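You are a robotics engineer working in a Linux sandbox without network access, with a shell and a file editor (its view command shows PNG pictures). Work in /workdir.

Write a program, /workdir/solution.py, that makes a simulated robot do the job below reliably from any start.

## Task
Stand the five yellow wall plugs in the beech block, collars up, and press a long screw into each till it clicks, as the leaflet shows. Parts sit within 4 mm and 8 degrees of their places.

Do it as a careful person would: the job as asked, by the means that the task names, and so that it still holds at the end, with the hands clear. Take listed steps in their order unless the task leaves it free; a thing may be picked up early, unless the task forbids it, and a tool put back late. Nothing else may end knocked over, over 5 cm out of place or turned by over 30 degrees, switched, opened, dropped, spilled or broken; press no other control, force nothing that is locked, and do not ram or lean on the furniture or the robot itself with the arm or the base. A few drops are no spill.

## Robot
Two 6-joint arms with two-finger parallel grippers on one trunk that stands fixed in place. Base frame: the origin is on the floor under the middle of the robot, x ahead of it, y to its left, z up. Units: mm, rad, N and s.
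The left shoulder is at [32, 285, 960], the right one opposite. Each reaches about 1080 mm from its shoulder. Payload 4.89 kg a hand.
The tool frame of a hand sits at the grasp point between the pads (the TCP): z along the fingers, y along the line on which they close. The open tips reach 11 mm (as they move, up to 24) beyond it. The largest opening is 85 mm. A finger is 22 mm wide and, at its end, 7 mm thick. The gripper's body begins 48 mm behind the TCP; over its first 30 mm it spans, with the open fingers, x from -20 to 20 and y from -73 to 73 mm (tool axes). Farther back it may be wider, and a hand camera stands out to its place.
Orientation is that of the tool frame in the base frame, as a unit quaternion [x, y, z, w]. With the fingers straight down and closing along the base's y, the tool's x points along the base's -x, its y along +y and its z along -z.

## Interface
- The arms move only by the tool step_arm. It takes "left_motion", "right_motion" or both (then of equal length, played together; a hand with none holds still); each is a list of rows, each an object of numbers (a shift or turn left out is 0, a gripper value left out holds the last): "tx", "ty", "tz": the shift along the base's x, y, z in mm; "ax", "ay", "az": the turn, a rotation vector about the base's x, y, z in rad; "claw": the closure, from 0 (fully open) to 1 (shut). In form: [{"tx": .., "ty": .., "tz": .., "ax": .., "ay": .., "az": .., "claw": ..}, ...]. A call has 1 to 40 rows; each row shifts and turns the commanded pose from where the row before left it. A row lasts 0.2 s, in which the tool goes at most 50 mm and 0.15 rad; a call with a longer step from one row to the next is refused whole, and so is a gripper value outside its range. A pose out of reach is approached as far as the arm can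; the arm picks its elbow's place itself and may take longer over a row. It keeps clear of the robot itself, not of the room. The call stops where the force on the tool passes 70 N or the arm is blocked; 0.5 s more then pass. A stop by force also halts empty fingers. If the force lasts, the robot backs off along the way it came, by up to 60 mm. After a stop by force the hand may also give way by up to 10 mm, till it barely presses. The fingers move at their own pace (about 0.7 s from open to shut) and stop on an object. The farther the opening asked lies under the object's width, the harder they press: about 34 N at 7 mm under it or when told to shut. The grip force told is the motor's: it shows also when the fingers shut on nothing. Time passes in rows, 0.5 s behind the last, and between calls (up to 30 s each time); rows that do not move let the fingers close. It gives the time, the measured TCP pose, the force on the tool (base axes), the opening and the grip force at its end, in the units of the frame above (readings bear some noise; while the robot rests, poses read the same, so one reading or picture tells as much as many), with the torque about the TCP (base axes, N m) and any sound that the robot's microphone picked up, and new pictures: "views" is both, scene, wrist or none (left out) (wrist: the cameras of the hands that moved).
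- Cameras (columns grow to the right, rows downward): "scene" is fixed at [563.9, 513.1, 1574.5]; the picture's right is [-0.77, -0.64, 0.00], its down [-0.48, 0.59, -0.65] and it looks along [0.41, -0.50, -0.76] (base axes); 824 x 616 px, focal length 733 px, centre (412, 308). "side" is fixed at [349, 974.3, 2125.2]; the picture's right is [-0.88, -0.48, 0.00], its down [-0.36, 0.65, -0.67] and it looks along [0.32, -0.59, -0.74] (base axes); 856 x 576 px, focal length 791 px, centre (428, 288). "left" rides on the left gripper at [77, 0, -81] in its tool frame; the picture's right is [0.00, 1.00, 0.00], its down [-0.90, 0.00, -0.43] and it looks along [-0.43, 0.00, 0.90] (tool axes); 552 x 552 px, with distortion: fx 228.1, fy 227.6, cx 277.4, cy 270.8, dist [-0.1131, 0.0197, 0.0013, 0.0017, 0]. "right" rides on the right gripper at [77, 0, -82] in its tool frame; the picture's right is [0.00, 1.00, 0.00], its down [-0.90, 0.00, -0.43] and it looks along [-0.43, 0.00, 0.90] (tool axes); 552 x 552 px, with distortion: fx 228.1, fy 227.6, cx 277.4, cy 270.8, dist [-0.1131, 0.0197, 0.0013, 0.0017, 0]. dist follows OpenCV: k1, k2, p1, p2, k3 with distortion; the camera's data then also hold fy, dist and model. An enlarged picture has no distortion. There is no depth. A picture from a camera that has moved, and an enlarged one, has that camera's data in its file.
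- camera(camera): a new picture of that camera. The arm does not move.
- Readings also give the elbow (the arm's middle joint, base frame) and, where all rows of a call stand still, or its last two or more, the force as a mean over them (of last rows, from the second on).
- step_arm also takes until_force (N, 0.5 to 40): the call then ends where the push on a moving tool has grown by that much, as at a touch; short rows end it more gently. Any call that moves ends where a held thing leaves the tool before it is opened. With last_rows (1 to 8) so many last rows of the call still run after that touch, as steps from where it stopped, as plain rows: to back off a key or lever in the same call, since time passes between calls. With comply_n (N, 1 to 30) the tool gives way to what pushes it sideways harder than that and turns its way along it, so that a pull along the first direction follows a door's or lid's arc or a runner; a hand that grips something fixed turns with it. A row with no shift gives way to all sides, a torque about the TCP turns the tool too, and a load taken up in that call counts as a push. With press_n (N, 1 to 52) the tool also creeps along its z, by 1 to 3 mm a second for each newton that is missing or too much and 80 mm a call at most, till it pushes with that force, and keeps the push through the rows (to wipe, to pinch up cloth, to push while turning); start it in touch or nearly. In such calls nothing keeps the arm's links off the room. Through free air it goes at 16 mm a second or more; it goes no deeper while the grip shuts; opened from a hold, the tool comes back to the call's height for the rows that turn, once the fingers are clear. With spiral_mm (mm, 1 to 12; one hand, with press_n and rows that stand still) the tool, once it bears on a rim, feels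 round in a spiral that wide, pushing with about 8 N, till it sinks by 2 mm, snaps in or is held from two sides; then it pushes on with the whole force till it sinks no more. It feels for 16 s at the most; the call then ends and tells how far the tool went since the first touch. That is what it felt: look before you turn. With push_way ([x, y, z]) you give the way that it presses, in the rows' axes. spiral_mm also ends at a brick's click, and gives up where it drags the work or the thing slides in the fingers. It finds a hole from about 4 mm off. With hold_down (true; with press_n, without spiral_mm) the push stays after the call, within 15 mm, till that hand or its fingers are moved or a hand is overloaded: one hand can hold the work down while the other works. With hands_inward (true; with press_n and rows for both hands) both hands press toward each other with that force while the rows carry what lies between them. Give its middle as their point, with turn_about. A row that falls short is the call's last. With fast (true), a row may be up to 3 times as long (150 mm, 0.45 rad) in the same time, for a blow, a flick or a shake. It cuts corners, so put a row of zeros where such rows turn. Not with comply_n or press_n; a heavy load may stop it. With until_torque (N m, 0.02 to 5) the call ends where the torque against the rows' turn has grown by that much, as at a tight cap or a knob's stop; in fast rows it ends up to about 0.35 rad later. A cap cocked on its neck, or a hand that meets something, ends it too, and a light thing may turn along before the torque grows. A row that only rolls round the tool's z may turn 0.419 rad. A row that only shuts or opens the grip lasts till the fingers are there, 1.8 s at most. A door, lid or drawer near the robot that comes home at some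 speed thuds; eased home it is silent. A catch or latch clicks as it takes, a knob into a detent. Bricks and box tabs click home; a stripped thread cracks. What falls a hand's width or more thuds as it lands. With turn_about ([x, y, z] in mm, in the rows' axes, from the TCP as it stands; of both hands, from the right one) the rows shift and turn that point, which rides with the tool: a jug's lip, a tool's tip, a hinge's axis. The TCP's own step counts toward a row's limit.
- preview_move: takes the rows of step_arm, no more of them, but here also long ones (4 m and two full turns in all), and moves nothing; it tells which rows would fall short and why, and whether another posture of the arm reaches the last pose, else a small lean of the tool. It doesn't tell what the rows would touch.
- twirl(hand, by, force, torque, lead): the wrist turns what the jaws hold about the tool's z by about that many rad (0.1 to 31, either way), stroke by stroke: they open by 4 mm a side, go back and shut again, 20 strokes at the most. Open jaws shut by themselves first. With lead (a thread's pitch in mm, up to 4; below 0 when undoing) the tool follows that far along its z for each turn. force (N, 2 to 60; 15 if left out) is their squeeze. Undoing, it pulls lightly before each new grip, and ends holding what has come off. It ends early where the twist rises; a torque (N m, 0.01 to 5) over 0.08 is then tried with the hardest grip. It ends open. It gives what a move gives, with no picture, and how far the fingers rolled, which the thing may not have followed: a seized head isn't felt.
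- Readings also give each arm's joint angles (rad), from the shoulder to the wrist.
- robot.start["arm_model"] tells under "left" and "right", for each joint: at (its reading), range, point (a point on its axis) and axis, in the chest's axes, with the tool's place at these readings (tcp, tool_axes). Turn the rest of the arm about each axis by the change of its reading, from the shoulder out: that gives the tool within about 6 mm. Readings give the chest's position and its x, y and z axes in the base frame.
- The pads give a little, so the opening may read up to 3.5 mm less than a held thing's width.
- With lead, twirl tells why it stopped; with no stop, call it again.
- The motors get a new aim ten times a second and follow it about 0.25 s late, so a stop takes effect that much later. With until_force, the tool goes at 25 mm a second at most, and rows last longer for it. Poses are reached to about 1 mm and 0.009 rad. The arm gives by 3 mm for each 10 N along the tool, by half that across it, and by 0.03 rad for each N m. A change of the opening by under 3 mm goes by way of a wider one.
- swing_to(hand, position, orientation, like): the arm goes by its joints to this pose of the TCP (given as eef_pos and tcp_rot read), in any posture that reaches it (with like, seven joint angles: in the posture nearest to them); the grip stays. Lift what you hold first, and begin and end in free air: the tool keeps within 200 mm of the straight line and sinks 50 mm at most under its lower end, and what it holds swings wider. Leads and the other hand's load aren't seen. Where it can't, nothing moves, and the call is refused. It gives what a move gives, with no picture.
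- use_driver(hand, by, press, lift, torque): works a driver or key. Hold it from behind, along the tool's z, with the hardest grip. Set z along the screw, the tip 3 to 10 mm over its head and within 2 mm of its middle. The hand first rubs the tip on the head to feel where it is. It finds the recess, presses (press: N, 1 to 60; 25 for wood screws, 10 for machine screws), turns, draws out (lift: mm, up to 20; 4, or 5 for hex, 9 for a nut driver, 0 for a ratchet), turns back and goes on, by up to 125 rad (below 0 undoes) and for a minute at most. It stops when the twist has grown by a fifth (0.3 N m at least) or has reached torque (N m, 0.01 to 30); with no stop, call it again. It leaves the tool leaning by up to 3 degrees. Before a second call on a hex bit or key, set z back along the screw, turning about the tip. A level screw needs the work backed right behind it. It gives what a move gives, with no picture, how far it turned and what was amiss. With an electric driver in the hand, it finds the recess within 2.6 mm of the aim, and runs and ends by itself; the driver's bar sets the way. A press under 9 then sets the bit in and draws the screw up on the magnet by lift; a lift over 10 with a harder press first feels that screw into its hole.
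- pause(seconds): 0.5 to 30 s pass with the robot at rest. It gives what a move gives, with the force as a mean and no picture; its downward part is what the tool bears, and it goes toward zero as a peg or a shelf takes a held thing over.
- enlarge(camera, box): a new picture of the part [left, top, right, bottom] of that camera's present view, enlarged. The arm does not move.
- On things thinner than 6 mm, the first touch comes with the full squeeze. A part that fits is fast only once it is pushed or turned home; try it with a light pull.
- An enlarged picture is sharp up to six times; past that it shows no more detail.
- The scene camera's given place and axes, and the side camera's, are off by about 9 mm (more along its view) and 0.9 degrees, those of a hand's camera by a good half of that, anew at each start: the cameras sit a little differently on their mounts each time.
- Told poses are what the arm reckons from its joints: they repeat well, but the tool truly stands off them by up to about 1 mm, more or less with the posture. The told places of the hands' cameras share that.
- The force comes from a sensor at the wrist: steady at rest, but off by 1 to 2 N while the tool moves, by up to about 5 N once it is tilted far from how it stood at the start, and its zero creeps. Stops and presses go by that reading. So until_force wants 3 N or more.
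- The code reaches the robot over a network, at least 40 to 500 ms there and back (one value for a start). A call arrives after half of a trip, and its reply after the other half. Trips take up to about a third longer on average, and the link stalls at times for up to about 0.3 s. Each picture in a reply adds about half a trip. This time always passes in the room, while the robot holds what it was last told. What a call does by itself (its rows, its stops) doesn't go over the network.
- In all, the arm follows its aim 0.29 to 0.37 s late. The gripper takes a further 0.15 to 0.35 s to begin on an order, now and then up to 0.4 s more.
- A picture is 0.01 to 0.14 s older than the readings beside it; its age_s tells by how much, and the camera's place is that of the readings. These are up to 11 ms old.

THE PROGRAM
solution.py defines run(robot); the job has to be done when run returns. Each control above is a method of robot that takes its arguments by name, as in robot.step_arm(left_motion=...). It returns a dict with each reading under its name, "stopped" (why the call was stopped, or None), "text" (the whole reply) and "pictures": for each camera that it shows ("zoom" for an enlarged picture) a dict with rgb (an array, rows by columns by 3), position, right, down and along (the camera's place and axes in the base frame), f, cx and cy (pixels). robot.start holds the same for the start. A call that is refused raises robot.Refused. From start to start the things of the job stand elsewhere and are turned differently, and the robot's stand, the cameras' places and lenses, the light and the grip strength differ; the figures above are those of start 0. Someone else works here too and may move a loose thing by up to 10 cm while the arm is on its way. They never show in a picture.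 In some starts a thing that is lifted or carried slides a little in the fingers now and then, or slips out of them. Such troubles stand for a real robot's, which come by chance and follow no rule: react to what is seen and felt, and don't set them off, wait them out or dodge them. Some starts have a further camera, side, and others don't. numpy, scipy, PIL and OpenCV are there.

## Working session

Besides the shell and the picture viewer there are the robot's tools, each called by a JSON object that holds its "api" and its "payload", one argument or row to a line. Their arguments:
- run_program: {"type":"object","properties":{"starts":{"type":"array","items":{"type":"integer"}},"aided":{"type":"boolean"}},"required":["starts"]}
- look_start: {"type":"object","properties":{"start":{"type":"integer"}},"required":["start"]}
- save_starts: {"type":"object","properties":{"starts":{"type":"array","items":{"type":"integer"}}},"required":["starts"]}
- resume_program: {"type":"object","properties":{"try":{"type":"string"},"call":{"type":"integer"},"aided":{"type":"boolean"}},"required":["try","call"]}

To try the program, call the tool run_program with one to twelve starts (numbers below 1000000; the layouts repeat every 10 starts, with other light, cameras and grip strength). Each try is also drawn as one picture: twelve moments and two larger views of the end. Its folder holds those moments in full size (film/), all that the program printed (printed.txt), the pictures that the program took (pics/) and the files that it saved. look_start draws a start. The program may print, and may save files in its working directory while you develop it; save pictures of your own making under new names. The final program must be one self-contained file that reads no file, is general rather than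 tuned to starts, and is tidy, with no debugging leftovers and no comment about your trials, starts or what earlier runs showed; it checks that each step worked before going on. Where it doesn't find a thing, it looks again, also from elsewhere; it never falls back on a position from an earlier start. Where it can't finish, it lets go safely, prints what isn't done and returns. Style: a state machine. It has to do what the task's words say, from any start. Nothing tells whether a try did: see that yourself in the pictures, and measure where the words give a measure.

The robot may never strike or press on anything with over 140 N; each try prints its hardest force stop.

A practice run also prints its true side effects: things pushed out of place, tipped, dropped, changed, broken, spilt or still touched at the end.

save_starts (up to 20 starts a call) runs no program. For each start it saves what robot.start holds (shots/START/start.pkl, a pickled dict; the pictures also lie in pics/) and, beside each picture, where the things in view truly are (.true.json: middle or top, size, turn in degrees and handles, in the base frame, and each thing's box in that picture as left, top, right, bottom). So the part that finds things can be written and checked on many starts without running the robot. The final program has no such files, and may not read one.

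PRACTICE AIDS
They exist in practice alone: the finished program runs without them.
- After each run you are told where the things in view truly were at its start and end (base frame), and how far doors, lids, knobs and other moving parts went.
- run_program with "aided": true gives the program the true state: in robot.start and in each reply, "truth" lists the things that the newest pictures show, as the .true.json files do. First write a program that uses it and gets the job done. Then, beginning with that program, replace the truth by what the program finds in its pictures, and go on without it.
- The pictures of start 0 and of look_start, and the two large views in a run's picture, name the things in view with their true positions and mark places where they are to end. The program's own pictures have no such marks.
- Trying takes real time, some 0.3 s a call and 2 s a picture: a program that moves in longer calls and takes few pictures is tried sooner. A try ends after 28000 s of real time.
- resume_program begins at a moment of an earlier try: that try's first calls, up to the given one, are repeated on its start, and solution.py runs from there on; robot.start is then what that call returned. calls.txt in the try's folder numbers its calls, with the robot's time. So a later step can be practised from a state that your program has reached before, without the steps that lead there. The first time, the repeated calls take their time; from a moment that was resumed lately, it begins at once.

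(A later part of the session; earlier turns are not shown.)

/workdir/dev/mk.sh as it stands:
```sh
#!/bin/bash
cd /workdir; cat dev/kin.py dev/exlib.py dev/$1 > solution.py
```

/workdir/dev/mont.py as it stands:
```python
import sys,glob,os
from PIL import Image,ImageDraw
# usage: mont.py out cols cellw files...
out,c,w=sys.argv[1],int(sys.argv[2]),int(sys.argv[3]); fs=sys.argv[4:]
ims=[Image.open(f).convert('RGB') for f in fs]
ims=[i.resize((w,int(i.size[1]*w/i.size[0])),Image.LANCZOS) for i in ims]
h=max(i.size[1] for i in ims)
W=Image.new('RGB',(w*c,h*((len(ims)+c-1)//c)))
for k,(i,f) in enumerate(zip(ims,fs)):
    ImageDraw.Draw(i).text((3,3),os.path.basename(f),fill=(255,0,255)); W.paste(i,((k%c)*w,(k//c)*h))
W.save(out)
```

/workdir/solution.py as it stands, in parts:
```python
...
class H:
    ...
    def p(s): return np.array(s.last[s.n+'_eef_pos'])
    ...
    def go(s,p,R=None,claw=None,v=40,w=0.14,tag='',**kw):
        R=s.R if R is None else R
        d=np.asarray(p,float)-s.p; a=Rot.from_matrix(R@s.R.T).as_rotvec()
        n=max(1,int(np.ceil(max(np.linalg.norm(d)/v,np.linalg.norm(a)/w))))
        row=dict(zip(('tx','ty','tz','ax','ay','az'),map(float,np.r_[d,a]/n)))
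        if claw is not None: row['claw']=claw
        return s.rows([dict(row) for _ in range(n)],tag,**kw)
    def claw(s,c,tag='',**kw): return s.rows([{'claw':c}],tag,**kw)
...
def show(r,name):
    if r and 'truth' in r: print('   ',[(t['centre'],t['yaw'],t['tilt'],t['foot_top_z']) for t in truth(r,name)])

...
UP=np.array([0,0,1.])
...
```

```bash
cd /workdir; cut -c1-170 runs/004_start0/printed.txt | head -22; python3 dev/mont.py pics/a.png 4 414 $(ls runs/004_start0/pics/*zoom.png | sed -n '1p;3,7p;8p;10,15p' | head -12) ; ls runs/004_start0/pics/*zoom.png | wc -l; python3 dev/mont.py pics/b.png 2 552 $(ls runs/004_start0/pics/*zoom.png | tail -2)
```

```text
 left t 3.0 p [936.8 261.6 913.6] F [0.1, 0.2, -0.3] T [-0.02, 0.02, -0.01] w 85.1 0.0 stop  {}
 right t 7.2 p [ 798.2 -257.9  900.6] F [-0.9, -0.6, -1.2] T [0.25, -0.07, -0.11] w 85.1 0.0 stop  {}
 left t 10.3 p [862.2 253.5 834.4] F [0.8, -0.4, -1.8] T [0.21, 0.06, 0.01] w 19.9 0.1 stop  {}
 left t 13.4 p [868.2 254.5 773.1] F [0.7, -0.3, -1.6] T [0.2, 0.07, 0.0] w 19.9 0.1 stop  {}
 left t 14.3 p [868.  254.4 773.9] F [1.2, -0.7, -1.5] T [0.23, 0.12, 0.03] w 19.9 0.1 stop  {}
 left t 15.9 p [868.1 254.4 774. ] F [1.6, -0.7, -1.2] T [0.21, 0.1, 0.04] w 10.1 34.0 stop  {}
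 left t 17.5 p [867.4 255.1 903.3] F [0.7, 0.0, -1.6] T [0.14, 0.04, -0.02] w 10.1 34.0 stop  {}
    [([869.0, 268.0, 889.0], -4.0, 90, [881.0, 897.0]), ([908.0, 266.0, 759.0], -4.0, 90, [751.0, 767.0]), ([946.0, 264.0, 759.0], -4.0, 90, [751.0, 767.0]), ([983.0, 263
 left t 22.0 p [867.3 -41.  913.2] F [0.5, -0.3, -0.7] T [0.08, -0.01, -0.03] w 10.1 33.3 stop  {}
 left t 23.1 p [866.6 -40.  861.8] F [0.4, -0.4, -0.6] T [0.08, 0.0, 0.0] w 10.1 33.6 stop  {}
 left t 24.0 p [867.4 -40.9 861.3] F [0.1, -0.6, -0.7] T [0.11, -0.03, 0.0] w 10.1 33.9 stop  {}
    [([880.0, -33.0, 847.0], 34.0, 0, [807.0, 887.0]), ([908.0, 266.0, 759.0], -4.0, 90, [751.0, 767.0]), ([946.0, 264.0, 759.0], -4.0, 90, [751.0, 767.0]), ([983.0, 263.
in left t 26.0 p [867.1 -40.9 852. ] F [0.3, -0.8, -0.2] T [0.08, 0.04, 0.03] w 10.1 33.6 stop  {}
in left t 27.7 p [867.3 -40.7 842.1] F [0.5, -0.5, -0.6] T [0.1, 0.0, 0.0] w 10.1 33.6 stop  {}
in left t 29.4 p [867.2 -40.9 831.7] F [0.3, -0.6, -0.2] T [0.09, 0.02, 0.02] w 10.1 34.2 stop  {}
in left t 31.1 p [867.2 -40.8 821.8] F [0.4, -0.5, -0.3] T [0.07, 0.03, 0.0] w 10.1 34.1 stop  {}
    [([880.0, -34.0, 808.0], 34.0, 0, [768.0, 848.0]), ([908.0, 266.0, 759.0], -4.0, 90, [751.0, 767.0]), ([946.0, 264.0, 759.0], -4.0, 90, [751.0, 767.0]), ([983.0, 263.
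 left t 32.5 p [867.2 -40.8 821.9] F [0.3, -0.8, -0.3] T [0.08, 0.02, 0.03] w 24.1 0.0 stop  {}
    [([880.0, -34.0, 796.0], 40.0, 0, [756.0, 836.0]), ([908.0, 266.0, 759.0], -4.0, 90, [751.0, 767.0]), ([946.0, 264.0, 759.0], -4.0, 90, [751.0, 767.0]), ([983.0, 263.
 left t 33.7 p [807.6 -74.6 861.2] F [1.0, -0.1, -0.8] T [0.06, 0.04, -0.01] w 24.1 0.1 stop  {}
    [([880.0, -34.0, 796.0], 40.0, 0, [756.0, 836.0]), ([908.0, 266.0, 759.0], -4.0, 90, [751.0, 767.0]), ([946.0, 264.0, 759.0], -4.0, 90, [751.0, 767.0]), ([983.0, 263.
 left t 37.1 p [ 599.4  298.7 1050.2] F [0.0, -0.2, -0.3] T [0.05, 0.0, -0.01] w 24.1 0.1 stop  {}
15
```

View /workdir/pics/a.png

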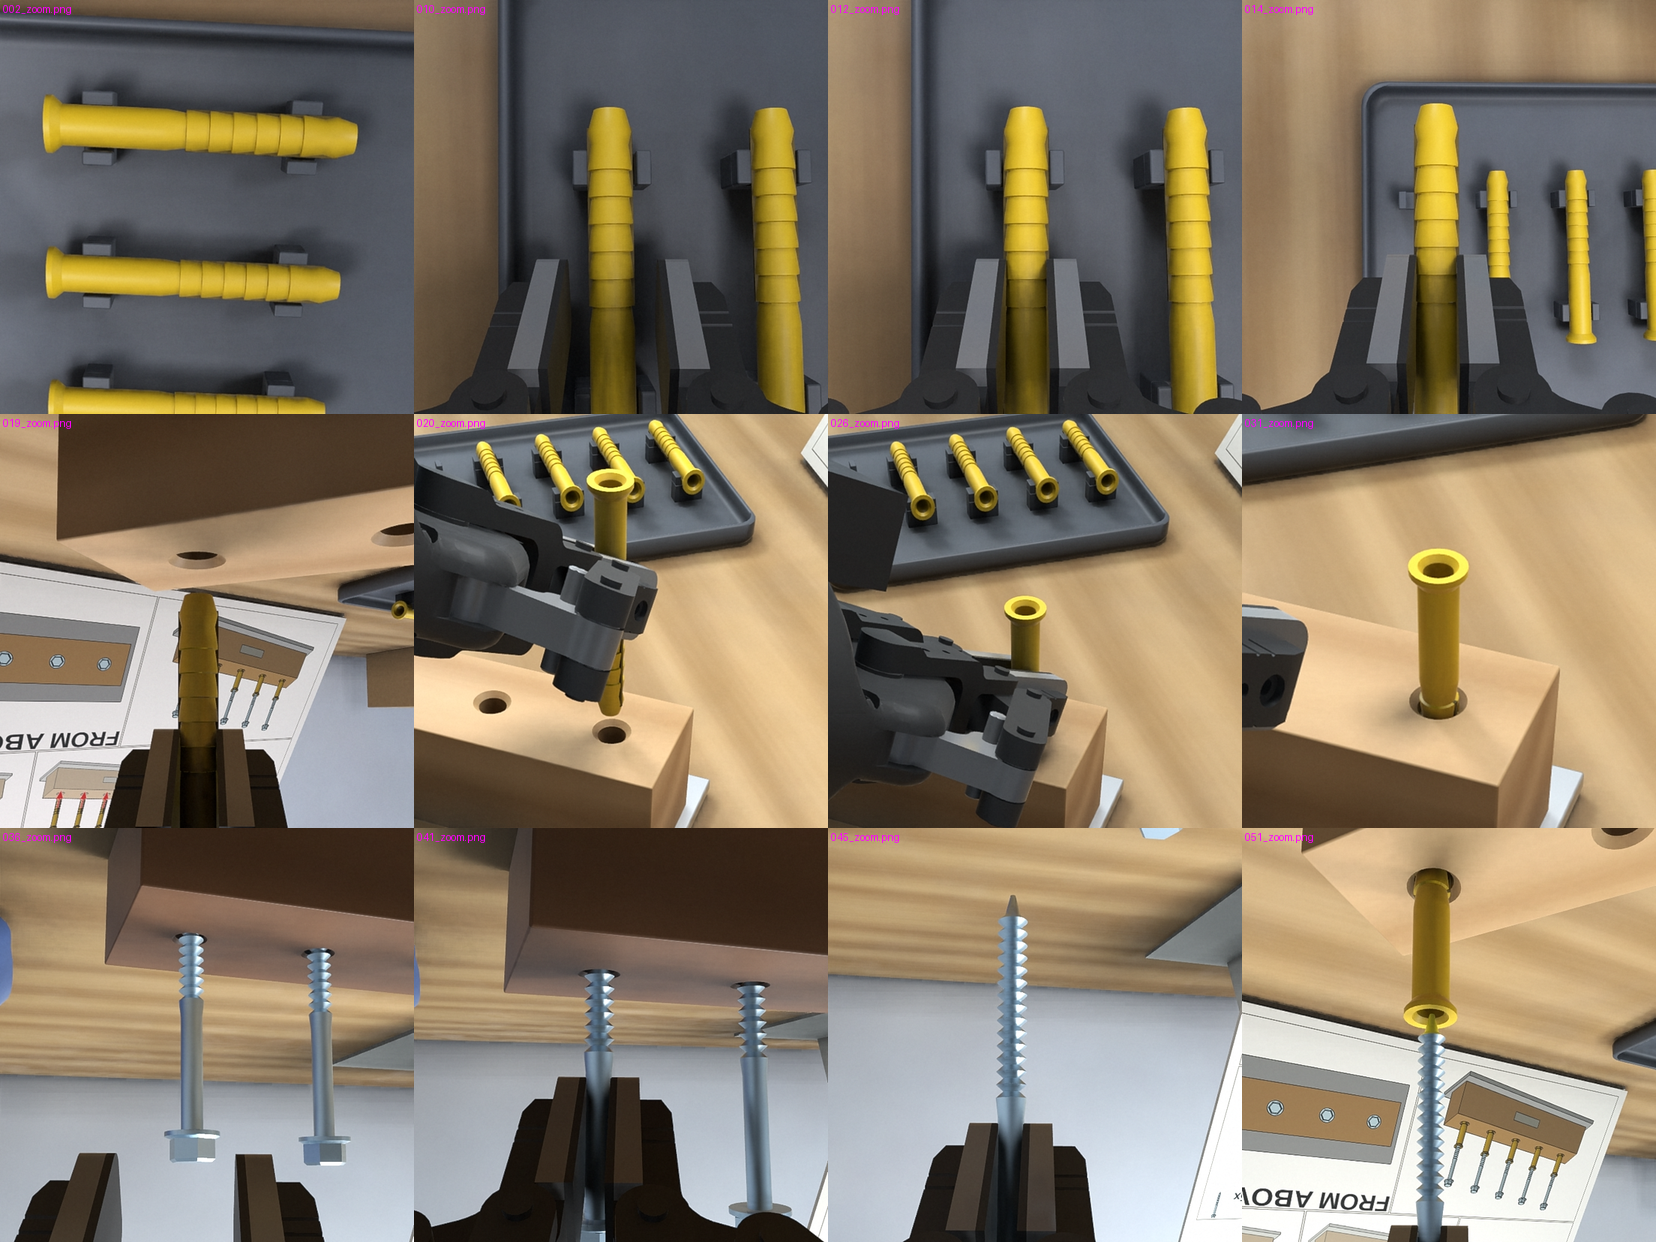

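View /workdir/pics/b.png

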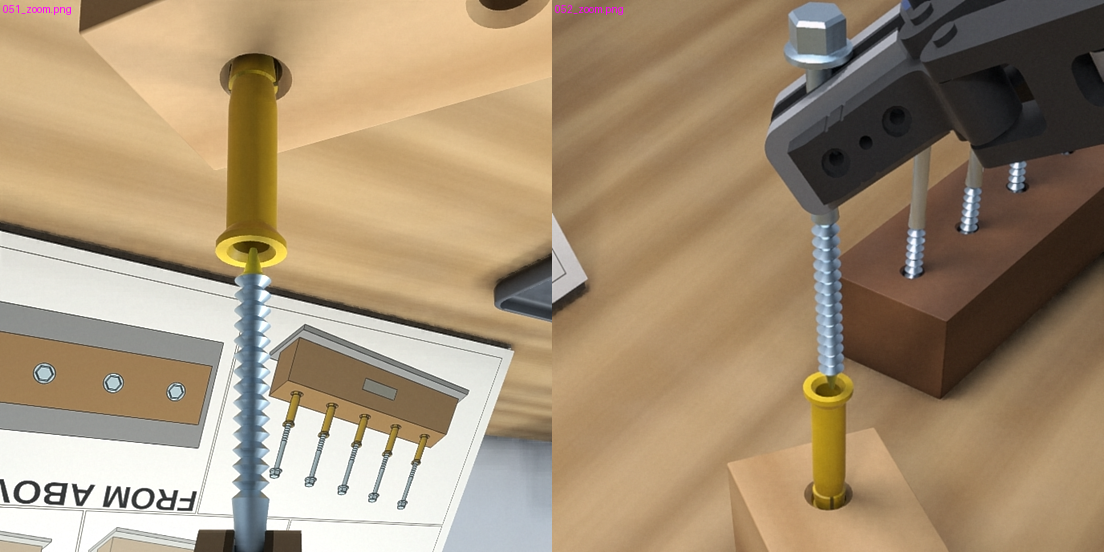

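```bash
cd /workdir; cat > dev/e3.py <<'E'
def run(robot):
    L,R=H(robot,'left'),H(robot,'right')
    top=np.array([880,-33.5,836.])
    for i in range(22):
        r=R.go(R.p-UP*2.5,v=2.5,tag='in',views='wrist' if 0 else 'none')
        if i%3==0: print(r['text'].split('chest axes')[1][60:])
        if r['right_wrist_force'][2]>42: break
        if i%2==1 and i>6: show(robot.camera(camera='left'),'long frame screw')
    r=robot.enlarge(camera='left',box=[230,160,330,260]); show(r,'long frame screw'); show(r,'yellow wall plug')
    R.go(R.p+UP*6,v=2.5)
    R.claw(1-22/85)
    R.go(R.p-R.R[:,2]*60)
    r=robot.enlarge(camera='left',box=[230,160,330,260]); show(r,'long frame screw')
E
dev/mk.sh e3.py; sed -i 's/s.k=Kin(robot.start\[.arm_model.\]\[name\],np.array(robot.start\[.chest position.\]))/s.k=None/' solution.py; tail -3 runs/004_start0/calls.txt
```

```text
41 60.6 s step_arm
42 60.7 s enlarge
43 60.8 s enlarge
```

{"api": "resume_program", "payload": {
  "try": "004_start0",
  "call": 42,
  "aided": true
}}

```text
start 0: the program ran to its end; ended at 87 s after 35 calls; force stops 0; side effects: none; picture: runs/005_start0/film.png
truly, at the start (base frame, mm): beech plug block middle [803.0, 31.0, 769.0], turned 140.0 degrees; yellow wall plug middle [870.0, 268.0, 759.0], turned -4.0 degrees; yellow wall plug middle [908.0, 266.0, 759.0], turned -4.0 degrees; yellow wall plug middle [946.0, 264.0, 759.0], turned -4.0 degrees; yellow wall plug middle [984.0, 263.0, 759.0], turned -4.0 degrees; yellow wall plug middle [1022.0, 261.0, 759.0], turned -4.0 degrees; long frame screw middle [929.0, -187.0, 793.0], turned -97.0 degrees; long frame screw middle [924.0, -225.0, 793.0], turned -74.0 degrees; long frame screw middle [921.0, -264.0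, 793.0], turned -51.0 degrees; long frame screw middle [916.0, -304.0, 793.0], turned -28.0 degrees; long frame screw middle [910.0, -344.0, 793.0], turned -5.0 degrees
truly, at the end (base frame, mm): beech plug block middle [803.0, 31.0, 769.0], turned 140.0 degrees; yellow wall plug middle [880.0, -33.0, 796.0], turned 39.0 degrees; yellow wall plug middle [908.0, 266.0, 759.0], turned -4.0 degrees; yellow wall plug middle [946.0, 264.0, 759.0], turned -4.0 degrees; yellow wall plug middle [983.0, 263.0, 759.0], turned -4.0 degrees; yellow wall plug middle [1021.0, 261.0, 759.0], turned -4.0 degrees; long frame screw middle [929.0, -187.0, 793.0], turned -97.0 degrees; long frame screw middle [924.0, -225.0, 793.0], turned -74.0 degrees; long frame screw middle [921.0, -264.0, 793.0], turned -51.0 degrees; long frame screw middle [916.0, -304.0, 793.0], turned -28.0 degrees; long frame screw middle [880.0, -33.0, 854.0], turned 13.0 degrees; brown screw stand middle [920.0, -265.0, 758.0], turned -97.0 degrees; grey plug tray middle [946.0, 264.0, 749.0], turned -93.0 degrees; frame fixings leaflet middle [1190.0, 45.0, 873.0], turned -95.0 degrees; teal t-shirt middle [977.0, 519.0, 777.0], its own corners (two of the hem, then the upper outer ends) [[977.0, 439.0, 742.0], [966.0, 513.0, 741.0], [1071.0, 568.0, 741.0], [894.0, 465.0, 741.0]], the middle of its top edge [991.0, 603.0, 745.0], 19% lying open
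.0, 0, [807.0, 900.0])]
in right t 76.8 p [869.  -38.  881.4] F [0.1, -2.4, 19.4] T [0.39, -0.3, 0.24] w 6.7 32.7 stop  {}
in right t 77.7 p [869.  -38.2 881.1] F [-0.4, -2.7, 25.0] T [0.34, -0.33, 0.22] w 6.7 33.3 stop  {}
    [([929.0, -187.0, 793.0], -97.0, 2, [746.0, 839.0]), ([924.0, -225.0, 793.0], -74.0, 1, [746.0, 839.0]), ([921.0, -264.0, 793.0], -51.0, 1, [746.0, 839.0]), ([916.0, -304.0, 793.0], -28.0, 1, [746.0, 839.0]), ([881.0, -33.0, 853.0], 15.0, 0, [807.0, 900.0])]
in right t 78.7 p [868.9 -38.4 881. ] F [-1.2, -3.0, 28.2] T [0.4, -0.39, 0.22] w 6.7 33.0 stop  {}

in right t 79.6 p [868.9 -38.7 880.9] F [-0.9, -3.0, 31.0] T [0.42, -0.37, 0.25] w 6.7 33.0 stop  {}
    [([929.0, -187.0, 793.0], -97.0, 2, [746.0, 839.0]), ([924.0, -225.0, 793.0], -74.0, 1, [746.0, 839.0]), ([921.0, -264.0, 793.0], -51.0, 1, [746.0, 839.0]), ([916.0, -304.0, 793.0], -28.0, 1, [746.0, 839.0]), ([881.0, -33.0, 853.0], 15.0, 1, [806.0, 900.0])]
in right t 80.7 p [868.7 -38.6 879.6] F [-0.7, -2.5, 32.6] T [0.49, -0.51, 0.24] w 6.7 32.8 stop  {}
in right t 81.6 p [869.1 -38.8 876.8] F [-1.0, -1.9, 32.7] T [0.45, -0.59, 0.16] w 6.4 33.1 stop  {}

    [([929.0, -187.0, 793.0], -97.0, 2, [746.0, 839.0]), ([924.0, -225.0, 793.0], -74.0, 1, [746.0, 839.0]), ([921.0, -264.0, 793.0], -51.0, 1, [746.0, 839.0]), ([916.0, -304.0, 793.0], -28.0, 1, [746.0, 839.0]), ([881.0, -34.0, 853.0], 13.0, 0, [806.0, 899.0])]
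    [([929.0, -187.0, 793.0], -97.0, 2, [746.0, 839.0]), ([924.0, -225.0, 793.0], -74.0, 1, [746.0, 839.0]), ([921.0, -264.0, 793.0], -51.0, 1, [746.0, 839.0]), ([916.0, -304.0, 793.0], -28.0, 1, [746.0, 839.0]), ([881.0, -34.0, 853.0], 13.0, 0, [806.0, 899.0])]
    [([881.0, -33.0, 795.0], 39.0, 1, [755.0, 835.0]), ([908.0, 266.0, 759.0], -4.0, 90, [751.0, 767.0]), ([946.0, 264.0, 759.0], -4.0, 90, [751.0, 767.0]), ([983.0, 263.0, 759.0], -4.0, 90, [751.0, 767.0]), ([1021.0, 261.0, 759.0], -4.0, 90, [751.0, 767.0])]
 right t 83.1 p [869.4 -38.3 876.8] F [0.1, -2.2, 24.1] T [0.41, -0.49, 0.19] w 6.4 32.8 stop  {}
 right t 85.7 p [868.8 -38.7 877.6] F [-0.1, -1.8, -1.5] T [0.22, -0.08, 0.15] w 22.1 0.0 stop  {}
 right t 86.8 p [824.4 -59.9 894.7] F [-0.1, -1.5, -1.8] T [0.22, -0.11, 0.12] w 22.1 0.0 stop  {}
    [([929.0, -187.0, 793.0], -97.0, 2, [746.0, 839.0]), ([924.0, -225.0, 793.0], -74.0, 1, [746.0, 839.0]), ([921.0, -264.0, 793.0], -51.0, 1, [746.0, 839.0]), ([916.0, -304.0, 793.0], -28.0, 1, [746.0, 839.0]), ([880.0, -33.0, 854.0], 13.0, 0, [807.0, 900.0])]
```

```bash
cd /workdir; grep -v '^ *\[(' runs/005_start0/printed.txt | grep . | cut -c1-200 | head -20;  python3 dev/mont.py pics/a.png 3 552 $(ls runs/005_start0/pics/*zoom.png | tail -2) runs/005_start0/film/11*
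```

```text
in right t 61.6 p [869.1 -38.3 908.1] F [0.0, -1.4, -1.7] T [0.19, -0.06, 0.13] w 6.7 33.2 stop  {}
in right t 62.5 p [869.  -38.5 905.9] F [0.3, -2.0, -2.4] T [0.26, -0.11, 0.22] w 6.7 32.9 stop  {}
in right t 63.5 p [869.2 -38.1 902.9] F [-0.3, -1.4, -2.0] T [0.2, -0.12, 0.12] w 6.7 33.3 stop  {}
in right t 64.4 p [868.8 -38.3 901.3] F [0.0, -2.1, 0.4] T [0.24, -0.03, 0.2] w 6.7 33.2 stop  {}
in right t 65.3 p [869.  -38.4 899.7] F [0.0, -1.5, 2.3] T [0.22, -0.13, 0.14] w 6.7 33.3 stop  {}
in right t 66.2 p [868.8 -38.5 896.7] F [0.7, -1.9, 2.3] T [0.22, -0.01, 0.22] w 6.7 33.1 stop  {}
in right t 67.1 p [868.7 -38.5 894.8] F [0.4, -2.7, 1.2] T [0.35, -0.16, 0.3] w 6.7 32.9 stop  {}
in right t 68.0 p [868.6 -38.7 893.5] F [0.4, -2.0, 3.2] T [0.33, -0.22, 0.22] w 6.7 33.1 stop  {}
in right t 69.0 p [869.2 -37.7 892.6] F [0.0, -2.2, 5.5] T [0.3, -0.19, 0.21] w 6.7 32.8 stop  {}
in right t 70.0 p [869.3 -37.7 891.6] F [-0.7, -2.1, 8.6] T [0.29, -0.22, 0.16] w 6.7 33.3 stop  {}
in right t 71.0 p [869.1 -38.  890.9] F [-0.2, -1.9, 10.4] T [0.29, -0.23, 0.17] w 6.7 33.1 stop  {}
in right t 71.9 p [869.4 -37.9 885.7] F [0.7, -1.5, 6.8] T [0.28, -0.2, 0.17] w 6.7 33.7 stop  {}
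in right t 72.9 p [869.1 -37.7 883.5] F [0.5, -1.7, 7.1] T [0.26, -0.17, 0.18] w 6.7 32.8 stop  {'heard': 'snap'}
heard: snap
in right t 73.8 p [869.  -37.6 882. ] F [0.7, -1.7, 9.1] T [0.33, -0.26, 0.2] w 6.7 32.7 stop  {}
in right t 74.8 p [868.9 -37.6 881.7] F [0.0, -1.6, 12.8] T [0.33, -0.31, 0.17] w 6.7 32.8 stop  {}
in right t 75.8 p [869.2 -38.1 881.5] F [0.5, -2.3, 16.1] T [0.36, -0.28, 0.24] w 6.7 33.4 stop  {}
in right t 76.8 p [869.  -38.  881.4] F [0.1, -2.4, 19.4] T [0.39, -0.3, 0.24] w 6.7 32.7 stop  {}
in right t 77.7 p [869.  -38.2 881.1] F [-0.4, -2.7, 25.0] T [0.34, -0.33, 0.22] w 6.7 33.3 stop  {}
in right t 78.7 p [868.9 -38.4 881. ] F [-1.2, -3.0, 28.2] T [0.4, -0.39, 0.22] w 6.7 33.0 stop  {}
```

View /workdir/pics/a.png

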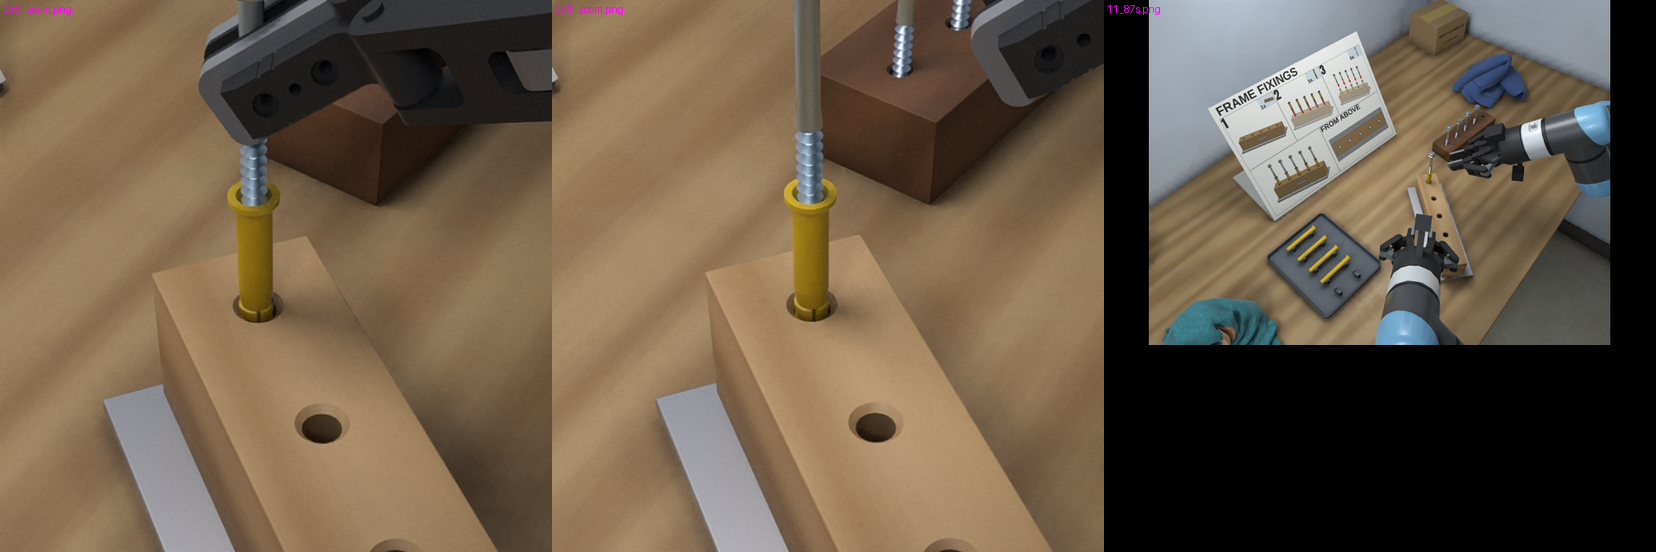

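```bash
cd /workdir
mkdir -p src; cat > src/10_base.py <<'E'
"""Stand five wall plugs in the beech block and press a screw into each until it clicks."""
import itertools
from dataclasses import dataclass

import cv2
import numpy as np
from scipy import ndimage
from scipy.optimize import least_squares
from scipy.spatial.transform import Rotation

UP = np.array([0.0, 0.0, 1.0])

# Sizes of the gripper, mm.
FINGER_TIP = 24.0
FINGER_HALF_WIDTH = 11.0
FULL_OPENING = 85.0

# Sizes of the things, mm; heights are over the table.
BLOCK_TOP = 58.0
HOLE_PITCH = 50.0
HOLE_MOUTH = 55.5
COLLAR_TOP = 96.0
SEATED_HEAD = 160.0
TRAY_FLOOR = 4.0
SADDLE_AXIS = 19.0
STAND_TOP = 36.0
STANDING_HEAD = 99.0


def unit(v):
    v = np.asarray(v, float)
    return v / np.linalg.norm(v)


def across(v, axis):
    """The part of v that is square to a unit axis."""
    return v - axis * (v @ axis)


def heading(angle):
    return np.array([np.cos(angle), np.sin(angle), 0.0])


def turn(rotvec):
    return Rotation.from_rotvec(rotvec).as_matrix()


def rotvec(R):
    return Rotation.from_matrix(R).as_rotvec()


def signed_angle(a, b, axis):
    return np.arctan2(np.cross(a, b) @ axis, a @ b)


def frame(z, x):
    """The rotation with this z axis whose x axis lies nearest to x."""
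    z = unit(z)
    x = unit(across(np.asarray(x, float), z))
    return np.c_[x, np.cross(z, x), z]


@dataclass
class Pose:
    p: np.ndarray
    R: np.ndarray

    def shifted(self, by):
        return Pose(self.p + by, self.R)

    def backed(self, distance):
        return self.shifted(-distance * self.R[:, 2])

    def to_world(self, points):
        return np.asarray(points) @ self.R.T + self.p

    def to_local(self, points):
        return (np.asarray(points) - self.p) @ self.R


class Kinematics:
    """Forward and inverse kinematics of one arm, in the posture that it starts in."""

    def __init__(self, model, chest):
        joints = [i for i, (low, high) in enumerate(model["range"]) if high > low]
        self.q0 = np.array(model["at"])[joints]
        self.limits = np.array(model["range"])[joints]
        self.points = P = np.array(model["point"])[joints] + chest
        self.axes = A = np.array([unit(model["axis"][i]) for i in joints])
        tool = np.array(model["tool_axes"])
        self.home = Pose(np.array(model["tcp"]) + chest, frame(tool[2], tool[0]))
        wrist = P[4] + A[4] * ((P[5] - P[4]) @ A[4])
        self.tool_length = np.linalg.norm(self.home.p - wrist)
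        self.wrist_length = np.linalg.norm(wrist - P[4])
        self.side_offset = (wrist - P[0]) @ A[1]
        self.upper = np.linalg.norm(across(P[2] - P[1], A[1]))
        self.fore = np.linalg.norm(across(P[3] - P[2], A[1]))
        z = self.home.R[:, 2]
        self.signs = np.sign([A[0] @ UP, 1, A[2] @ A[1], A[3] @ A[1], A[4] @ np.cross(z, A[1]), A[5] @ z])
        self.zero = self._angles(self.home)

    def _angles(self, pose):
        z = pose.R[:, 2]
        wrist = pose.p - self.tool_length * z - self.points[0]
        radius = np.hypot(wrist[0], wrist[1])
        if radius <= abs(self.side_offset):
            return None
        pan = np.arctan2(wrist[1], wrist[0]) - np.arcsin(self.side_offset / radius)
        ahead, side = heading(pan), heading(pan + np.pi / 2)
        link = unit(np.cross(z, side))
        end = wrist - self.wrist_length * link
        x, h = end @ ahead, end[2]
        c = (x * x + h * h - self.upper ** 2 - self.fore ** 2) / (2 * self.upper * self.fore)
        if abs(c) > 1:
            return None
        elbow = np.arccos(c)
        lift = -np.arctan2(h, x) - np.arctan2(self.fore * np.sin(elbow), self.upper + self.fore * c)
        pitch = -np.arctan2(link[2], link @ ahead) - lift - elbow
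        return np.array([pan, lift, elbow, pitch, signed_angle(side, z, link), signed_angle(link, -pose.R[:, 0], z)])

    def inverse(self, pose):
        angles = self._angles(pose)
        if angles is None:
            return None
        middle = self.limits.mean(axis=1)
        return middle + (self.q0 + self.signs * (angles - self.zero) - middle + np.pi) % (2 * np.pi) - np.pi

    def forward(self, q):
        """The tool's pose and a point on each joint."""
        R, t, joints = np.eye(3), np.zeros(3), []
        for point, step in zip(self.points, turn(self.axes * (q - self.q0)[:, None])):
            joints.append(R @ point + t)
            t = t + R @ (point - step @ point)
            R = R @ step
        return Pose(R @ self.home.p + t, R @ self.home.R), np.array(joints)

    def comfortable(self, pose):
        """The joint angles for a pose, or None near a limit, full stretch or the wrist's singularity."""
        q = self.inverse(pose)
        if q is None or np.min(q - self.limits[:, 0]) < 0.12 or np.min(self.limits[:, 1] - q) < 0.12:
            return None
        return q if q[2] > 0.26 and np.sin(q[4]) > 0.35 else None


def finger_spheres(opening):
    """Spheres (x, y, z, radius) round the two fingertips, in the tool frame."""
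    return np.array([(x, side * (opening / 2 + 6.5), z, 6.5)
                     for side in (-1, 1) for x in (-5, 5) for z in (17.5, 8, -2, -11)])


def body_spheres(opening):
    """Spheres round the linkage, the gripper's body, the wrist and the camera, in the tool frame."""
    half = opening / 2
    linkage = [(x, side * y, z, r) for side in (-1, 1) for x in (-8, 8) for y, z, r in (
        (half + 8, -22, 11), (min(half + 24, 62), -28, 10), (min(half + 34, 62), -46, 12),
        (min(half + 46, 62), -68, 12), (14, -45, 12))]
    body = [(0, -20, -70, 23), (0, 20, -70, 23), (0, 0, -105, 42), (0, 0, -145, 42), (0, 0, -185, 44),
            (0, 0, -242, 60), (86, 0, -97, 21), (58, 0, -108, 10), (-47, 0, -97, 30)]
    return np.array(linkage + body, float)


@dataclass
class Box:
    """An obstacle."""
    pose: Pose
    half: np.ndarray

    @staticmethod
    def upright(middle, yaw, length, width, bottom, top):
        centre = np.array([middle[0], middle[1], (bottom + top) / 2])
        return Box(Pose(centre, frame(UP, heading(yaw))), np.array([length, width, top - bottom]) / 2)

    def gap(self, spheres):
        outside = np.abs(self.pose.to_local(spheres[:, :3])) - self.half
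        distance = np.linalg.norm(np.maximum(outside, 0), axis=1) + np.minimum(outside.max(axis=1), 0)
        return np.min(distance - spheres[:, 3])


def placed(pose, spheres):
    return np.c_[pose.to_world(spheres[:, :3]), spheres[:, 3]]
E
cat > src/20_view.py <<'E'


class View:
    """A picture with its camera's pose (columns of R: right, down, along)."""

    def __init__(self, picture, pose, tool=None):
        self.rgb = picture["rgb"]
        self.focal = np.array([picture["f"], picture.get("fy", picture["f"])])
        self.centre = np.array([picture["cx"], picture["cy"]])
        self.lens = np.asarray(picture["dist"], float) if "dist" in picture else None
        self.size = np.array(self.rgb.shape[1::-1])
        self.pose = pose
        self.tool = tool

    def project(self, points):
        local = self.pose.to_local(points)
        xy = local[..., :2] / np.maximum(local[..., 2:], 1e-3)
        if self.lens is not None:
            k1, k2, p1, p2 = self.lens[:4]
            xy = np.clip(xy, -2.5, 2.5)
            x, y = xy[..., 0], xy[..., 1]
            r2 = x * x + y * y
            gain = 1 + k1 * r2 + k2 * r2 * r2
            xy = np.stack([x * gain + 2 * p1 * x * y + p2 * (r2 + 2 * x * x),
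                           y * gain + p1 * (r2 + 2 * y * y) + 2 * p2 * x * y], axis=-1)
        return xy * self.focal + self.centre

    def at_height(self, point, z):
        """Where the ray through a point meets the level z."""
        ray = point - self.pose.p
        return self.pose.p + ray * (z - self.pose.p[2]) / ray[2]


def told_pose(picture):
    return Pose(np.asarray(picture["position"], float),
                frame(picture["along"], picture["right"]))
E
cat > src/30_hand.py <<'E'


class Hand:
    """One arm with its gripper and camera."""

    def __init__(self, robot, name):
        self.robot, self.name = robot, name
        self.reading = robot.start
        self.arm = Kinematics(robot.start["arm_model"][name], np.array(robot.start["chest position"]))
        picture = robot.start["pictures"][name]
        told = told_pose(picture)
        self.wide = View(picture, told)
        self.mount = Pose(self.pose.to_local(told.p), self.pose.R.T @ told.R)
        self.load = np.zeros((0, 4))
        self.sounds = []

    @property
    def pose(self):
        return Pose(np.array(self.reading[self.name + "_eef_pos"], float),
                    Rotation.from_quat(self.reading[self.name + "_tcp_rot"]).as_matrix())

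    @property
    def force(self):
        return np.array(self.reading[self.name + "_wrist_force"], float)

    @property
    def opening(self):
        return self.reading[self.name + "_grip_width"]

    def step(self, rows, **options):
        """Plays rows; tells whether they all ran."""
        for first in range(0, len(rows), 40):
            self.reading = self.robot.step_arm(**{self.name + "_motion": rows[first:first + 40]}, **options)
            if self.reading.get("heard"):
                self.sounds.append(str(self.reading["heard"]))
            if self.reading["stopped"]:
                return False
        return True

    def follow(self, poses, opening=None, **options):
        rows, last = [], self.pose
        for pose in poses:
            shift, spin = pose.p - last.p, rotvec(pose.R @ last.R.T)
            parts = int(max(np.linalg.norm(shift) / 48, np.linalg.norm(spin) / 0.145)) + 1
            row = dict(zip(("tx", "ty", "tz", "ax", "ay", "az"), (np.r_[shift, spin] / parts).tolist()))
            if opening is not None:
                row["claw"] = float(1 - opening / FULL_OPENING)
            rows += [dict(row) for _ in range(parts)]
            last = pose
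        return self.step(rows, **options)

    def line(self, *goals, pace=20.0, opening=None, **options):
        """Goes straight from goal to goal, pace mm a row."""
        poses, start = [], self.pose
        for goal in goals:
            shift, spin = goal.p - start.p, rotvec(goal.R @ start.R.T)
            count = int(max(np.linalg.norm(shift) / pace, np.linalg.norm(spin) / 0.08)) + 1
            poses += [Pose(start.p + shift * t, turn(spin * t) @ start.R) for t in np.arange(1, count + 1) / count]
            start = goal
        return self.follow(poses, opening, **options)

    def lowest(self, pose):
        """The height of the lowest point of the hand and its load."""
        spheres = placed(pose, np.vstack([finger_spheres(30), body_spheres(30), self.load]))
        return np.min(spheres[:, 2] - spheres[:, 3])

    def travel(self, goal, floor, opening=None):
        """Swings the joints to a pose, keeping the hand and its load above a level."""
        start = self.pose
        q0, q1 = self.arm.inverse(start), self.arm.inverse(goal)
        if q0 is None or q1 is None:
            return self.line(goal, pace=30, opening=opening)
        coarse = [self.arm.forward(q)[0] for q in np.linspace(q0, q1, 9)]
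        length = sum(max(np.linalg.norm(b.p - a.p) / 32, np.linalg.norm(rotvec(b.R @ a.R.T)) / 0.1)
                     for a, b in zip(coarse, coarse[1:]))
        count = int(length) + 2
        low0, low1 = min(self.lowest(start), floor), min(self.lowest(goal), floor)
        poses = []
        for t in np.arange(1, count + 1) / count:
            t -= 0.4 * np.sin(2 * np.pi * t) / (2 * np.pi)
            pose = self.arm.forward(q0 + (q1 - q0) * t)[0]
            pose = pose.shifted((1 - t) * (start.p - coarse[0].p) + t * (goal.p - coarse[-1].p))
            poses.append(pose.shifted(UP * max(0.0, low0 + (low1 - low0) * t - self.lowest(pose))))
        return self.follow(poses[:-1] + [goal], opening)

    def set_opening(self, opening):
        self.step([{"claw": float(1 - opening / FULL_OPENING)}])

    def camera_pose(self, tool):
        return Pose(tool.to_world(self.mount.p), tool.R @ self.mount.R)

    def look(self, points):
        """An enlarged picture that just holds these points."""
        tool = self.pose
        self.wide.pose = self.camera_pose(tool)
        pixels = np.clip(self.wide.project(points), 0, self.wide.size)
        low, high = pixels.min(axis=0), pixels.max(axis=0)
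        half = np.clip(np.max(high - low) / 2 + 3, 46, self.wide.size.min() / 2)
        middle = np.clip((low + high) / 2, half, self.wide.size - half)
        box = [int(v) for v in np.r_[middle - half, middle + half]]
        picture = self.robot.enlarge(camera=self.name, box=box)["pictures"]["zoom"]
        return View(picture, self.camera_pose(tool), tool)

    def look_around(self, middle, radius):
        return self.look([middle + radius * heading(a) for a in np.arange(8) * np.pi / 4])

    def viewpoint(self, target, distance, azimuth, lean, aside=0.25):
        """The tool pose from which the camera sees a target at this angle aside from the fingers.

        The line of sight leans from straight down toward the azimuth; the fingers lie beyond it."""
        ahead = heading(azimuth)
        sight = np.sin(lean) * ahead - np.cos(lean) * UP
        down = np.cos(lean + aside) * ahead + np.sin(lean + aside) * UP
        along = np.sin(lean + aside) * ahead - np.cos(lean + aside) * UP
        R = np.c_[np.cross(down, along), down, along] @ self.mount.R.T
        return Pose(target - distance * sight - R @ self.mount.p, R)

    def bearing(self, point):
        """The direction in which the arm points when it works at a point."""
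        offset = point - self.arm.points[0]
        return np.arctan2(offset[1], offset[0]) - np.arcsin(self.arm.side_offset / np.hypot(*offset[:2]))

    def clearance(self, pose, opening, obstacles, table):
        """The least gap from the hand and the wrist to the obstacles; far below zero if out of reach."""
        q = self.arm.comfortable(pose)
        if q is None:
            return -1e3
        joints = self.arm.forward(q)[1]
        wrist = [(*joints[4], 58), (*joints[3], 58), (*(0.75 * joints[3] + 0.25 * joints[2]), 50)]
        body = np.vstack([placed(pose, body_spheres(opening)), wrist])
        everything = np.vstack([body, placed(pose, finger_spheres(opening))])
        return min([np.min(body[:, 2] - body[:, 3]) - table] + [box.gap(everything) for box in obstacles])


def grip_pose(point, axis, approach, slant, depth):
    """The tool pose that grips a rod with the camera on the side of the rod's tip.

    The middle of the fingers' end comes to lie depth beyond a point on the rod, along the approach;
    the fingers make the angle slant with the rod's axis, which points to its tip."""
    approach = unit(across(approach, axis))
    z = np.cos(slant) * axis + np.sin(slant) * approach
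    return Pose(point + depth * approach - FINGER_TIP * z, frame(z, axis))
E
cat > dev/log.py <<'E'


# ---- dev logger ----
import pickle as _pk
np.set_printoptions(precision=1, suppress=True, linewidth=200)
class _Rec:
    def __init__(s, robot):
        s._r = robot; s.start = robot.start; s.Refused = robot.Refused; s.log = []; s.tag = ''; s.truth = robot.start.get('truth'); s.n = 0
        s.last = {k: v for k, v in robot.start.items() if k.startswith(('left', 'right', 'time'))}
    def __getattr__(s, name):
        f = getattr(s._r, name)
        def g(**kw):
            r = f(**kw); s.n += 1
            s.last.update({k: v for k, v in r.items() if k.startswith(('left_', 'right_', 'time'))})
            if r.get('pictures') and 'truth' in r: s.truth = r['truth']
            e = dict(n=s.n, name=name, tag=s.tag, cam=kw.get('camera'), read=dict(s.last), heard=r.get('heard'), stopped=r.get('stopped'), truth=r.get('truth') if r.get('pictures') else None,
                     pics={k: {a: b for a, b in p.items() if a != 'rgb'} for k, p in (r.get('pictures') or {}).items()})
            s.log.append(e)
            if r.get('heard') or r.get('stopped'): print('   [%d t=%s %s] heard=%s stop=%s' % (s.n, r.get('time_s'), s.tag, r.get('heard'), (r.get('stopped') or '')[:110]))
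            return r
        return g
_run = run
def run(robot):
    rec = _Rec(robot)
    try: _run(rec)
    finally:
        st = {k: v for k, v in robot.start.items() if k != 'pictures'}
        st['pictures'] = {k: {a: b for a, b in p.items() if a != 'rgb'} for k, p in robot.start['pictures'].items()}
        _pk.dump(dict(start=st, log=rec.log), open('log.pkl', 'wb'))
E
cat > dev/aided1.py <<'E'


def run(robot):
    L, R = Hand(robot, 'left'), Hand(robot, 'right')
    T = 740.0
    rad = np.radians
    def things(name): return [t for t in robot.truth if t['name'] == name]
    def park(h):
        s = 1 if h is L else -1
        h.travel(Pose(np.array([520, s * 520, 1080.]), frame(-UP, [-1, 0, 0])), 950)
    known = {}
    def block():
        b = things('beech plug block')
        if b:
            new = (np.array(b[0]['centre'][:2] + [T + 58]), rad(b[0]['yaw']))
            if 'b' in known and np.linalg.norm(new[0] - known['b'][0]) > 2: print('BLOCK MOVED', robot.tag, known['b'], new)
            known['b'] = new
        c, y = known['b']
        return c, y, [c + heading(y) * 50 * i for i in range(-2, 3)]
    def obstacles(skip=None):
        c, y, holes = block()
        o = [Box.upright(c, y, 250, 50, T, T + 58)]
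        for nm in ('yellow wall plug', 'long frame screw'):
            for t in things(nm):
                if t['tilt'] < 20 and (skip is None or np.linalg.norm(np.array(t['centre'][:2]) - skip[:2]) > 10) and t['foot_top_z'][0] < 810:
                    o.append(Box.upright(t['centre'], 0, 14, 14, *t['foot_top_z']))
        return o
    def nearest(nm, p):
        ts = things(nm)
        return min(ts, key=lambda t: np.linalg.norm(np.array(t['centre']) - p)) if ts else None
    def inhand(h, nm, local, what):
        exp = h.pose.to_world(local); t = nearest(nm, exp)
        d = np.array(t['centre']) - exp if t else None
        print('  inhand', what, 'w', h.opening, h.reading[h.name + '_grasp_force'], 'd', d, t and (t['tilt'], t['yaw']), 'SLID' if t is None or np.linalg.norm(d) > 2.5 else '')
        return d
    def calib(h):
        for az, lean, dist in ((0, 0.1, 300), (-1.1, 0.2, 260), (1.1, 0.2, 260), (0, 0.6, 250), (0, -0.35, 260)):
            c, y, holes = block()
            for extra in np.arange(0, 0.8, 0.05):
                pose = h.viewpoint(c, dist, h.bearing(c) + az * (1 - extra), lean + extra)
                if h.arm.comfortable(pose) is not None: break
            robot.tag = 'calib'
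            h.travel(pose, 870); h.look([x + d for x in holes for d in (heading(y) * 25, -heading(y) * 25, heading(y + 1.57) * 30, -heading(y + 1.57) * 30)])
    def survey(h, ys):
        for y in ys:
            c = np.array([880, y, T + 30])
            robot.tag = 'survey'
            h.travel(h.viewpoint(c, 400, 0, 0.25), 900); h.look_around(c, 250)
    def plan_upright(h, point, slant, depth, opening, obs, hover):
        best = None
        for az in np.arange(-1.2, 1.21, 0.1):
            pose = grip_pose(point, -UP, heading(h.bearing(point) + az), slant, depth)
            gap = min(h.clearance(p, opening, obs, T) for p in (pose, pose.shifted(UP * 25), pose.backed(35), pose.shifted(UP * hover)))
            score = min(gap, 20) - 6 * az * az
            if best is None or score > best[0]: best = (score, gap, az, pose)
        print('  plan gap %.1f az %.1f' % best[1:3])
        return best[3]
    park(R); survey(R, [-200]); calib(R); park(R)
    survey(L, [60, 320]); calib(L)
    survey(L, [300])
    plugs = sorted(things('yellow wall plug'), key=lambda t: t['centre'][0])
    for i, t in enumerate(plugs):
        for rep in range(2):
            c = np.array(t['centre'], float); ax = heading(rad(t['yaw'] + 90))
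            found = None
            for phi in rad(np.arange(0, 40, 2)):
                slant = rad(60 if phi < rad(20) else 65)
                e = np.sin(phi) * np.cross(ax, UP) - np.cos(phi) * UP
                d = (15 - 2 - 16 * np.sin(phi)) / np.cos(phi); depth = min(d - 11 * np.cos(slant), 7)
                pose = grip_pose(c + ax, ax, e, slant, depth)
                if min(L.clearance(p, 19, [], T) for p in (pose, pose.shifted(UP * 40), pose.backed(110))) > 0: found = pose; break
            print('plug', i, c, 'phi', np.degrees(phi), 'depth', depth)
            robot.tag = 'plug_pre'
            L.travel(pose.backed(110), 855, opening=19); L.look_around(c, 60)
            t2 = nearest('yellow wall plug', c)
            if np.linalg.norm(np.array(t2['centre']) - c) < 3: break
            print('PLUG MOVED', t, t2); t = t2
        L.line(pose.backed(20)); L.line(pose, pace=4, until_force=5)
        L.set_opening(0)
        local = L.pose.to_local(c); tip = L.pose.to_local(c + ax * 40)
        zoom = lambda h: h.look(h.pose.to_world([tip + [0, 15, 0], tip - [0, 15, 0], tip + (tip - local) * 0.3, [0, 0, 15]]))
        robot.tag = 'plug_gripped'; zoom(L); inhand(L, 'yellow wall plug', local, 'gripped')
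        L.load = np.array([[*tip, 5]])
        L.line(pose.shifted(UP * 40), pose.backed(110), pace=12)
        robot.tag = 'plug_lifted'; zoom(L); inhand(L, 'yellow wall plug', local, 'lifted')
        if L.opening < 4: print('LOST'); L.load = np.zeros((0, 4)); robot.camera(camera='scene'); print(things('yellow wall plug')); continue
        for rep in range(2):
            cb, y, holes = block()
            if i == 0 and rep == 0: order = sorted(range(5), key=lambda k: -np.linalg.norm(holes[k] - L.arm.points[0]))
            hole = holes[order[i]]
            pose = plan_upright(L, hole + UP * 13, slant, depth, 20, obstacles(), 80)
            robot.tag = 'plug_hover'
            L.travel(pose.shifted(UP * 80), 850); L.look_around(hole, 70); block()
            if np.linalg.norm(block()[0] - cb) < 2: break
        robot.tag = 'plug_held'; zoom(L); d = inhand(L, 'yellow wall plug', local, 'hover')
        if L.opening < 4: print('LOST'); L.load = np.zeros((0, 4)); robot.camera(camera='scene'); print(things('yellow wall plug')); continue
        L.line(pose.shifted(UP * 34))
        robot.tag = 'plug_low'; zoom(L); d = inhand(L, 'yellow wall plug', local, 'low')
        L.line(pose, pace=3, until_force=6); print('  F', L.force, L.pose.p - pose.p)
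        L.set_opening(20); L.load = np.zeros((0, 4))
        L.line(pose.backed(35), pose.backed(35).shifted(UP * 60))
        robot.tag = 'plug_done'; L.look_around(hole + UP * 20, 50); t = nearest('yellow wall plug', hole); print('  done', t['centre'], t['tilt'], hole)
    cb, y, holes = block()
    robot.tag = 'plugs_top'; L.travel(L.viewpoint(cb, 300, L.bearing(cb), 0.3), 900); L.look_around(cb, 150)
    park(L); survey(R, [-200])
    screws = sorted(things('long frame screw'), key=lambda t: t['centre'][1])
    order = sorted(range(5), key=lambda k: -np.linalg.norm(holes[k] - R.arm.points[0]))
    slant, depth = rad(55), 8
    for i, t in enumerate(screws):
        for rep in range(2):
            c = np.array(t['centre'], float); head = c + UP * 46.5
            obs = obstacles(c) + [Box.upright(s['centre'], 0, 14, 14, T, T + 99) for s in screws[i + 1:]]
            print('screw', i, c)
            pose = plan_upright(R, head - UP * 36, slant, depth, 20, obs, 125)
            robot.tag = 'screw_pre'
            R.travel(pose.shifted(UP * 125), 915, opening=20); R.look([head + heading(a) * 55 - UP * z for a in range(6) for z in (0, 60)])
            t2 = nearest('long frame screw', c)
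            if np.linalg.norm(np.array(t2['centre']) - c) < 3: break
            print('SCREW MOVED', t, t2); t = t2
        R.line(pose.backed(35).shifted(UP * 60), pose.backed(35), pace=25)
        robot.tag = 'screw_near'; R.look([head + UP * 5, head - UP * 75])
        R.line(pose, pace=5, until_force=5)
        R.set_opening(0)
        local = R.pose.to_local(c); tip = R.pose.to_local(c - UP * 46.5)
        R.line(pose.shifted(UP * 36), pace=6); R.line(pose.shifted(UP * 175))
        R.load = np.array([[*tip, 4]])
        robot.tag = 'screw_lifted'; zoom(R); inhand(R, 'long frame screw', local, 'lifted')
        if R.opening < 3: print('LOST'); R.load = np.zeros((0, 4)); robot.camera(camera='scene'); print(things('long frame screw')); continue
        for rep in range(2):
            cb, y, holes = block(); mouth = holes[order[i]] + UP * 38
            obs = obstacles(mouth) + [Box.upright(holes[k], 0, 14, 14, T, T + 160) for k in order[:i]]
            pose = plan_upright(R, mouth + UP * (64 - 36), slant, depth, 20, obs, 105)
            robot.tag = 'screw_hover'
            R.travel(pose.shifted(UP * 105), 912); R.look_around(mouth, 70); block()
            if np.linalg.norm(block()[0] - cb) < 2: break
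        robot.tag = 'screw_held'; zoom(R); inhand(R, 'long frame screw', local, 'hover')
        if R.opening < 3: print('LOST'); R.load = np.zeros((0, 4)); robot.camera(camera='scene'); print(things('long frame screw')); continue
        R.line(pose.shifted(UP * 38))
        robot.tag = 'screw_low'; zoom(R); inhand(R, 'long frame screw', local, 'low')
        R.line(pose.shifted(UP * 18), pace=3, until_force=8); print('  F', R.force, R.pose.p - pose.p)
        R.line(pose.shifted(-UP * 8), pace=3, until_force=22); print('  F', R.force, R.pose.p - pose.p)
        R.set_opening(20); R.load = np.zeros((0, 4))
        R.line(pose.backed(35), pose.backed(35).shifted(UP * 80))
        robot.tag = 'screw_done'; R.look([mouth + heading(a) * 40 + UP * z for a in range(6) for z in (-38, 65)]); t = nearest('long frame screw', mouth); print('  done', t['centre'], t['tilt'], mouth)
    cb, y, holes = block()
    robot.tag = 'final'; R.travel(R.viewpoint(cb, 330, R.bearing(cb), 0.6), 920); R.look_around(cb + UP * 50, 150)
    park(R)
E
cat src/10_base.py src/20_view.py src/30_hand.py dev/aided1.py dev/log.py > solution.py; python3 -c "import ast;ast.parse(open('/workdir/solution.py').read())"
```

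```text
(no output)
```

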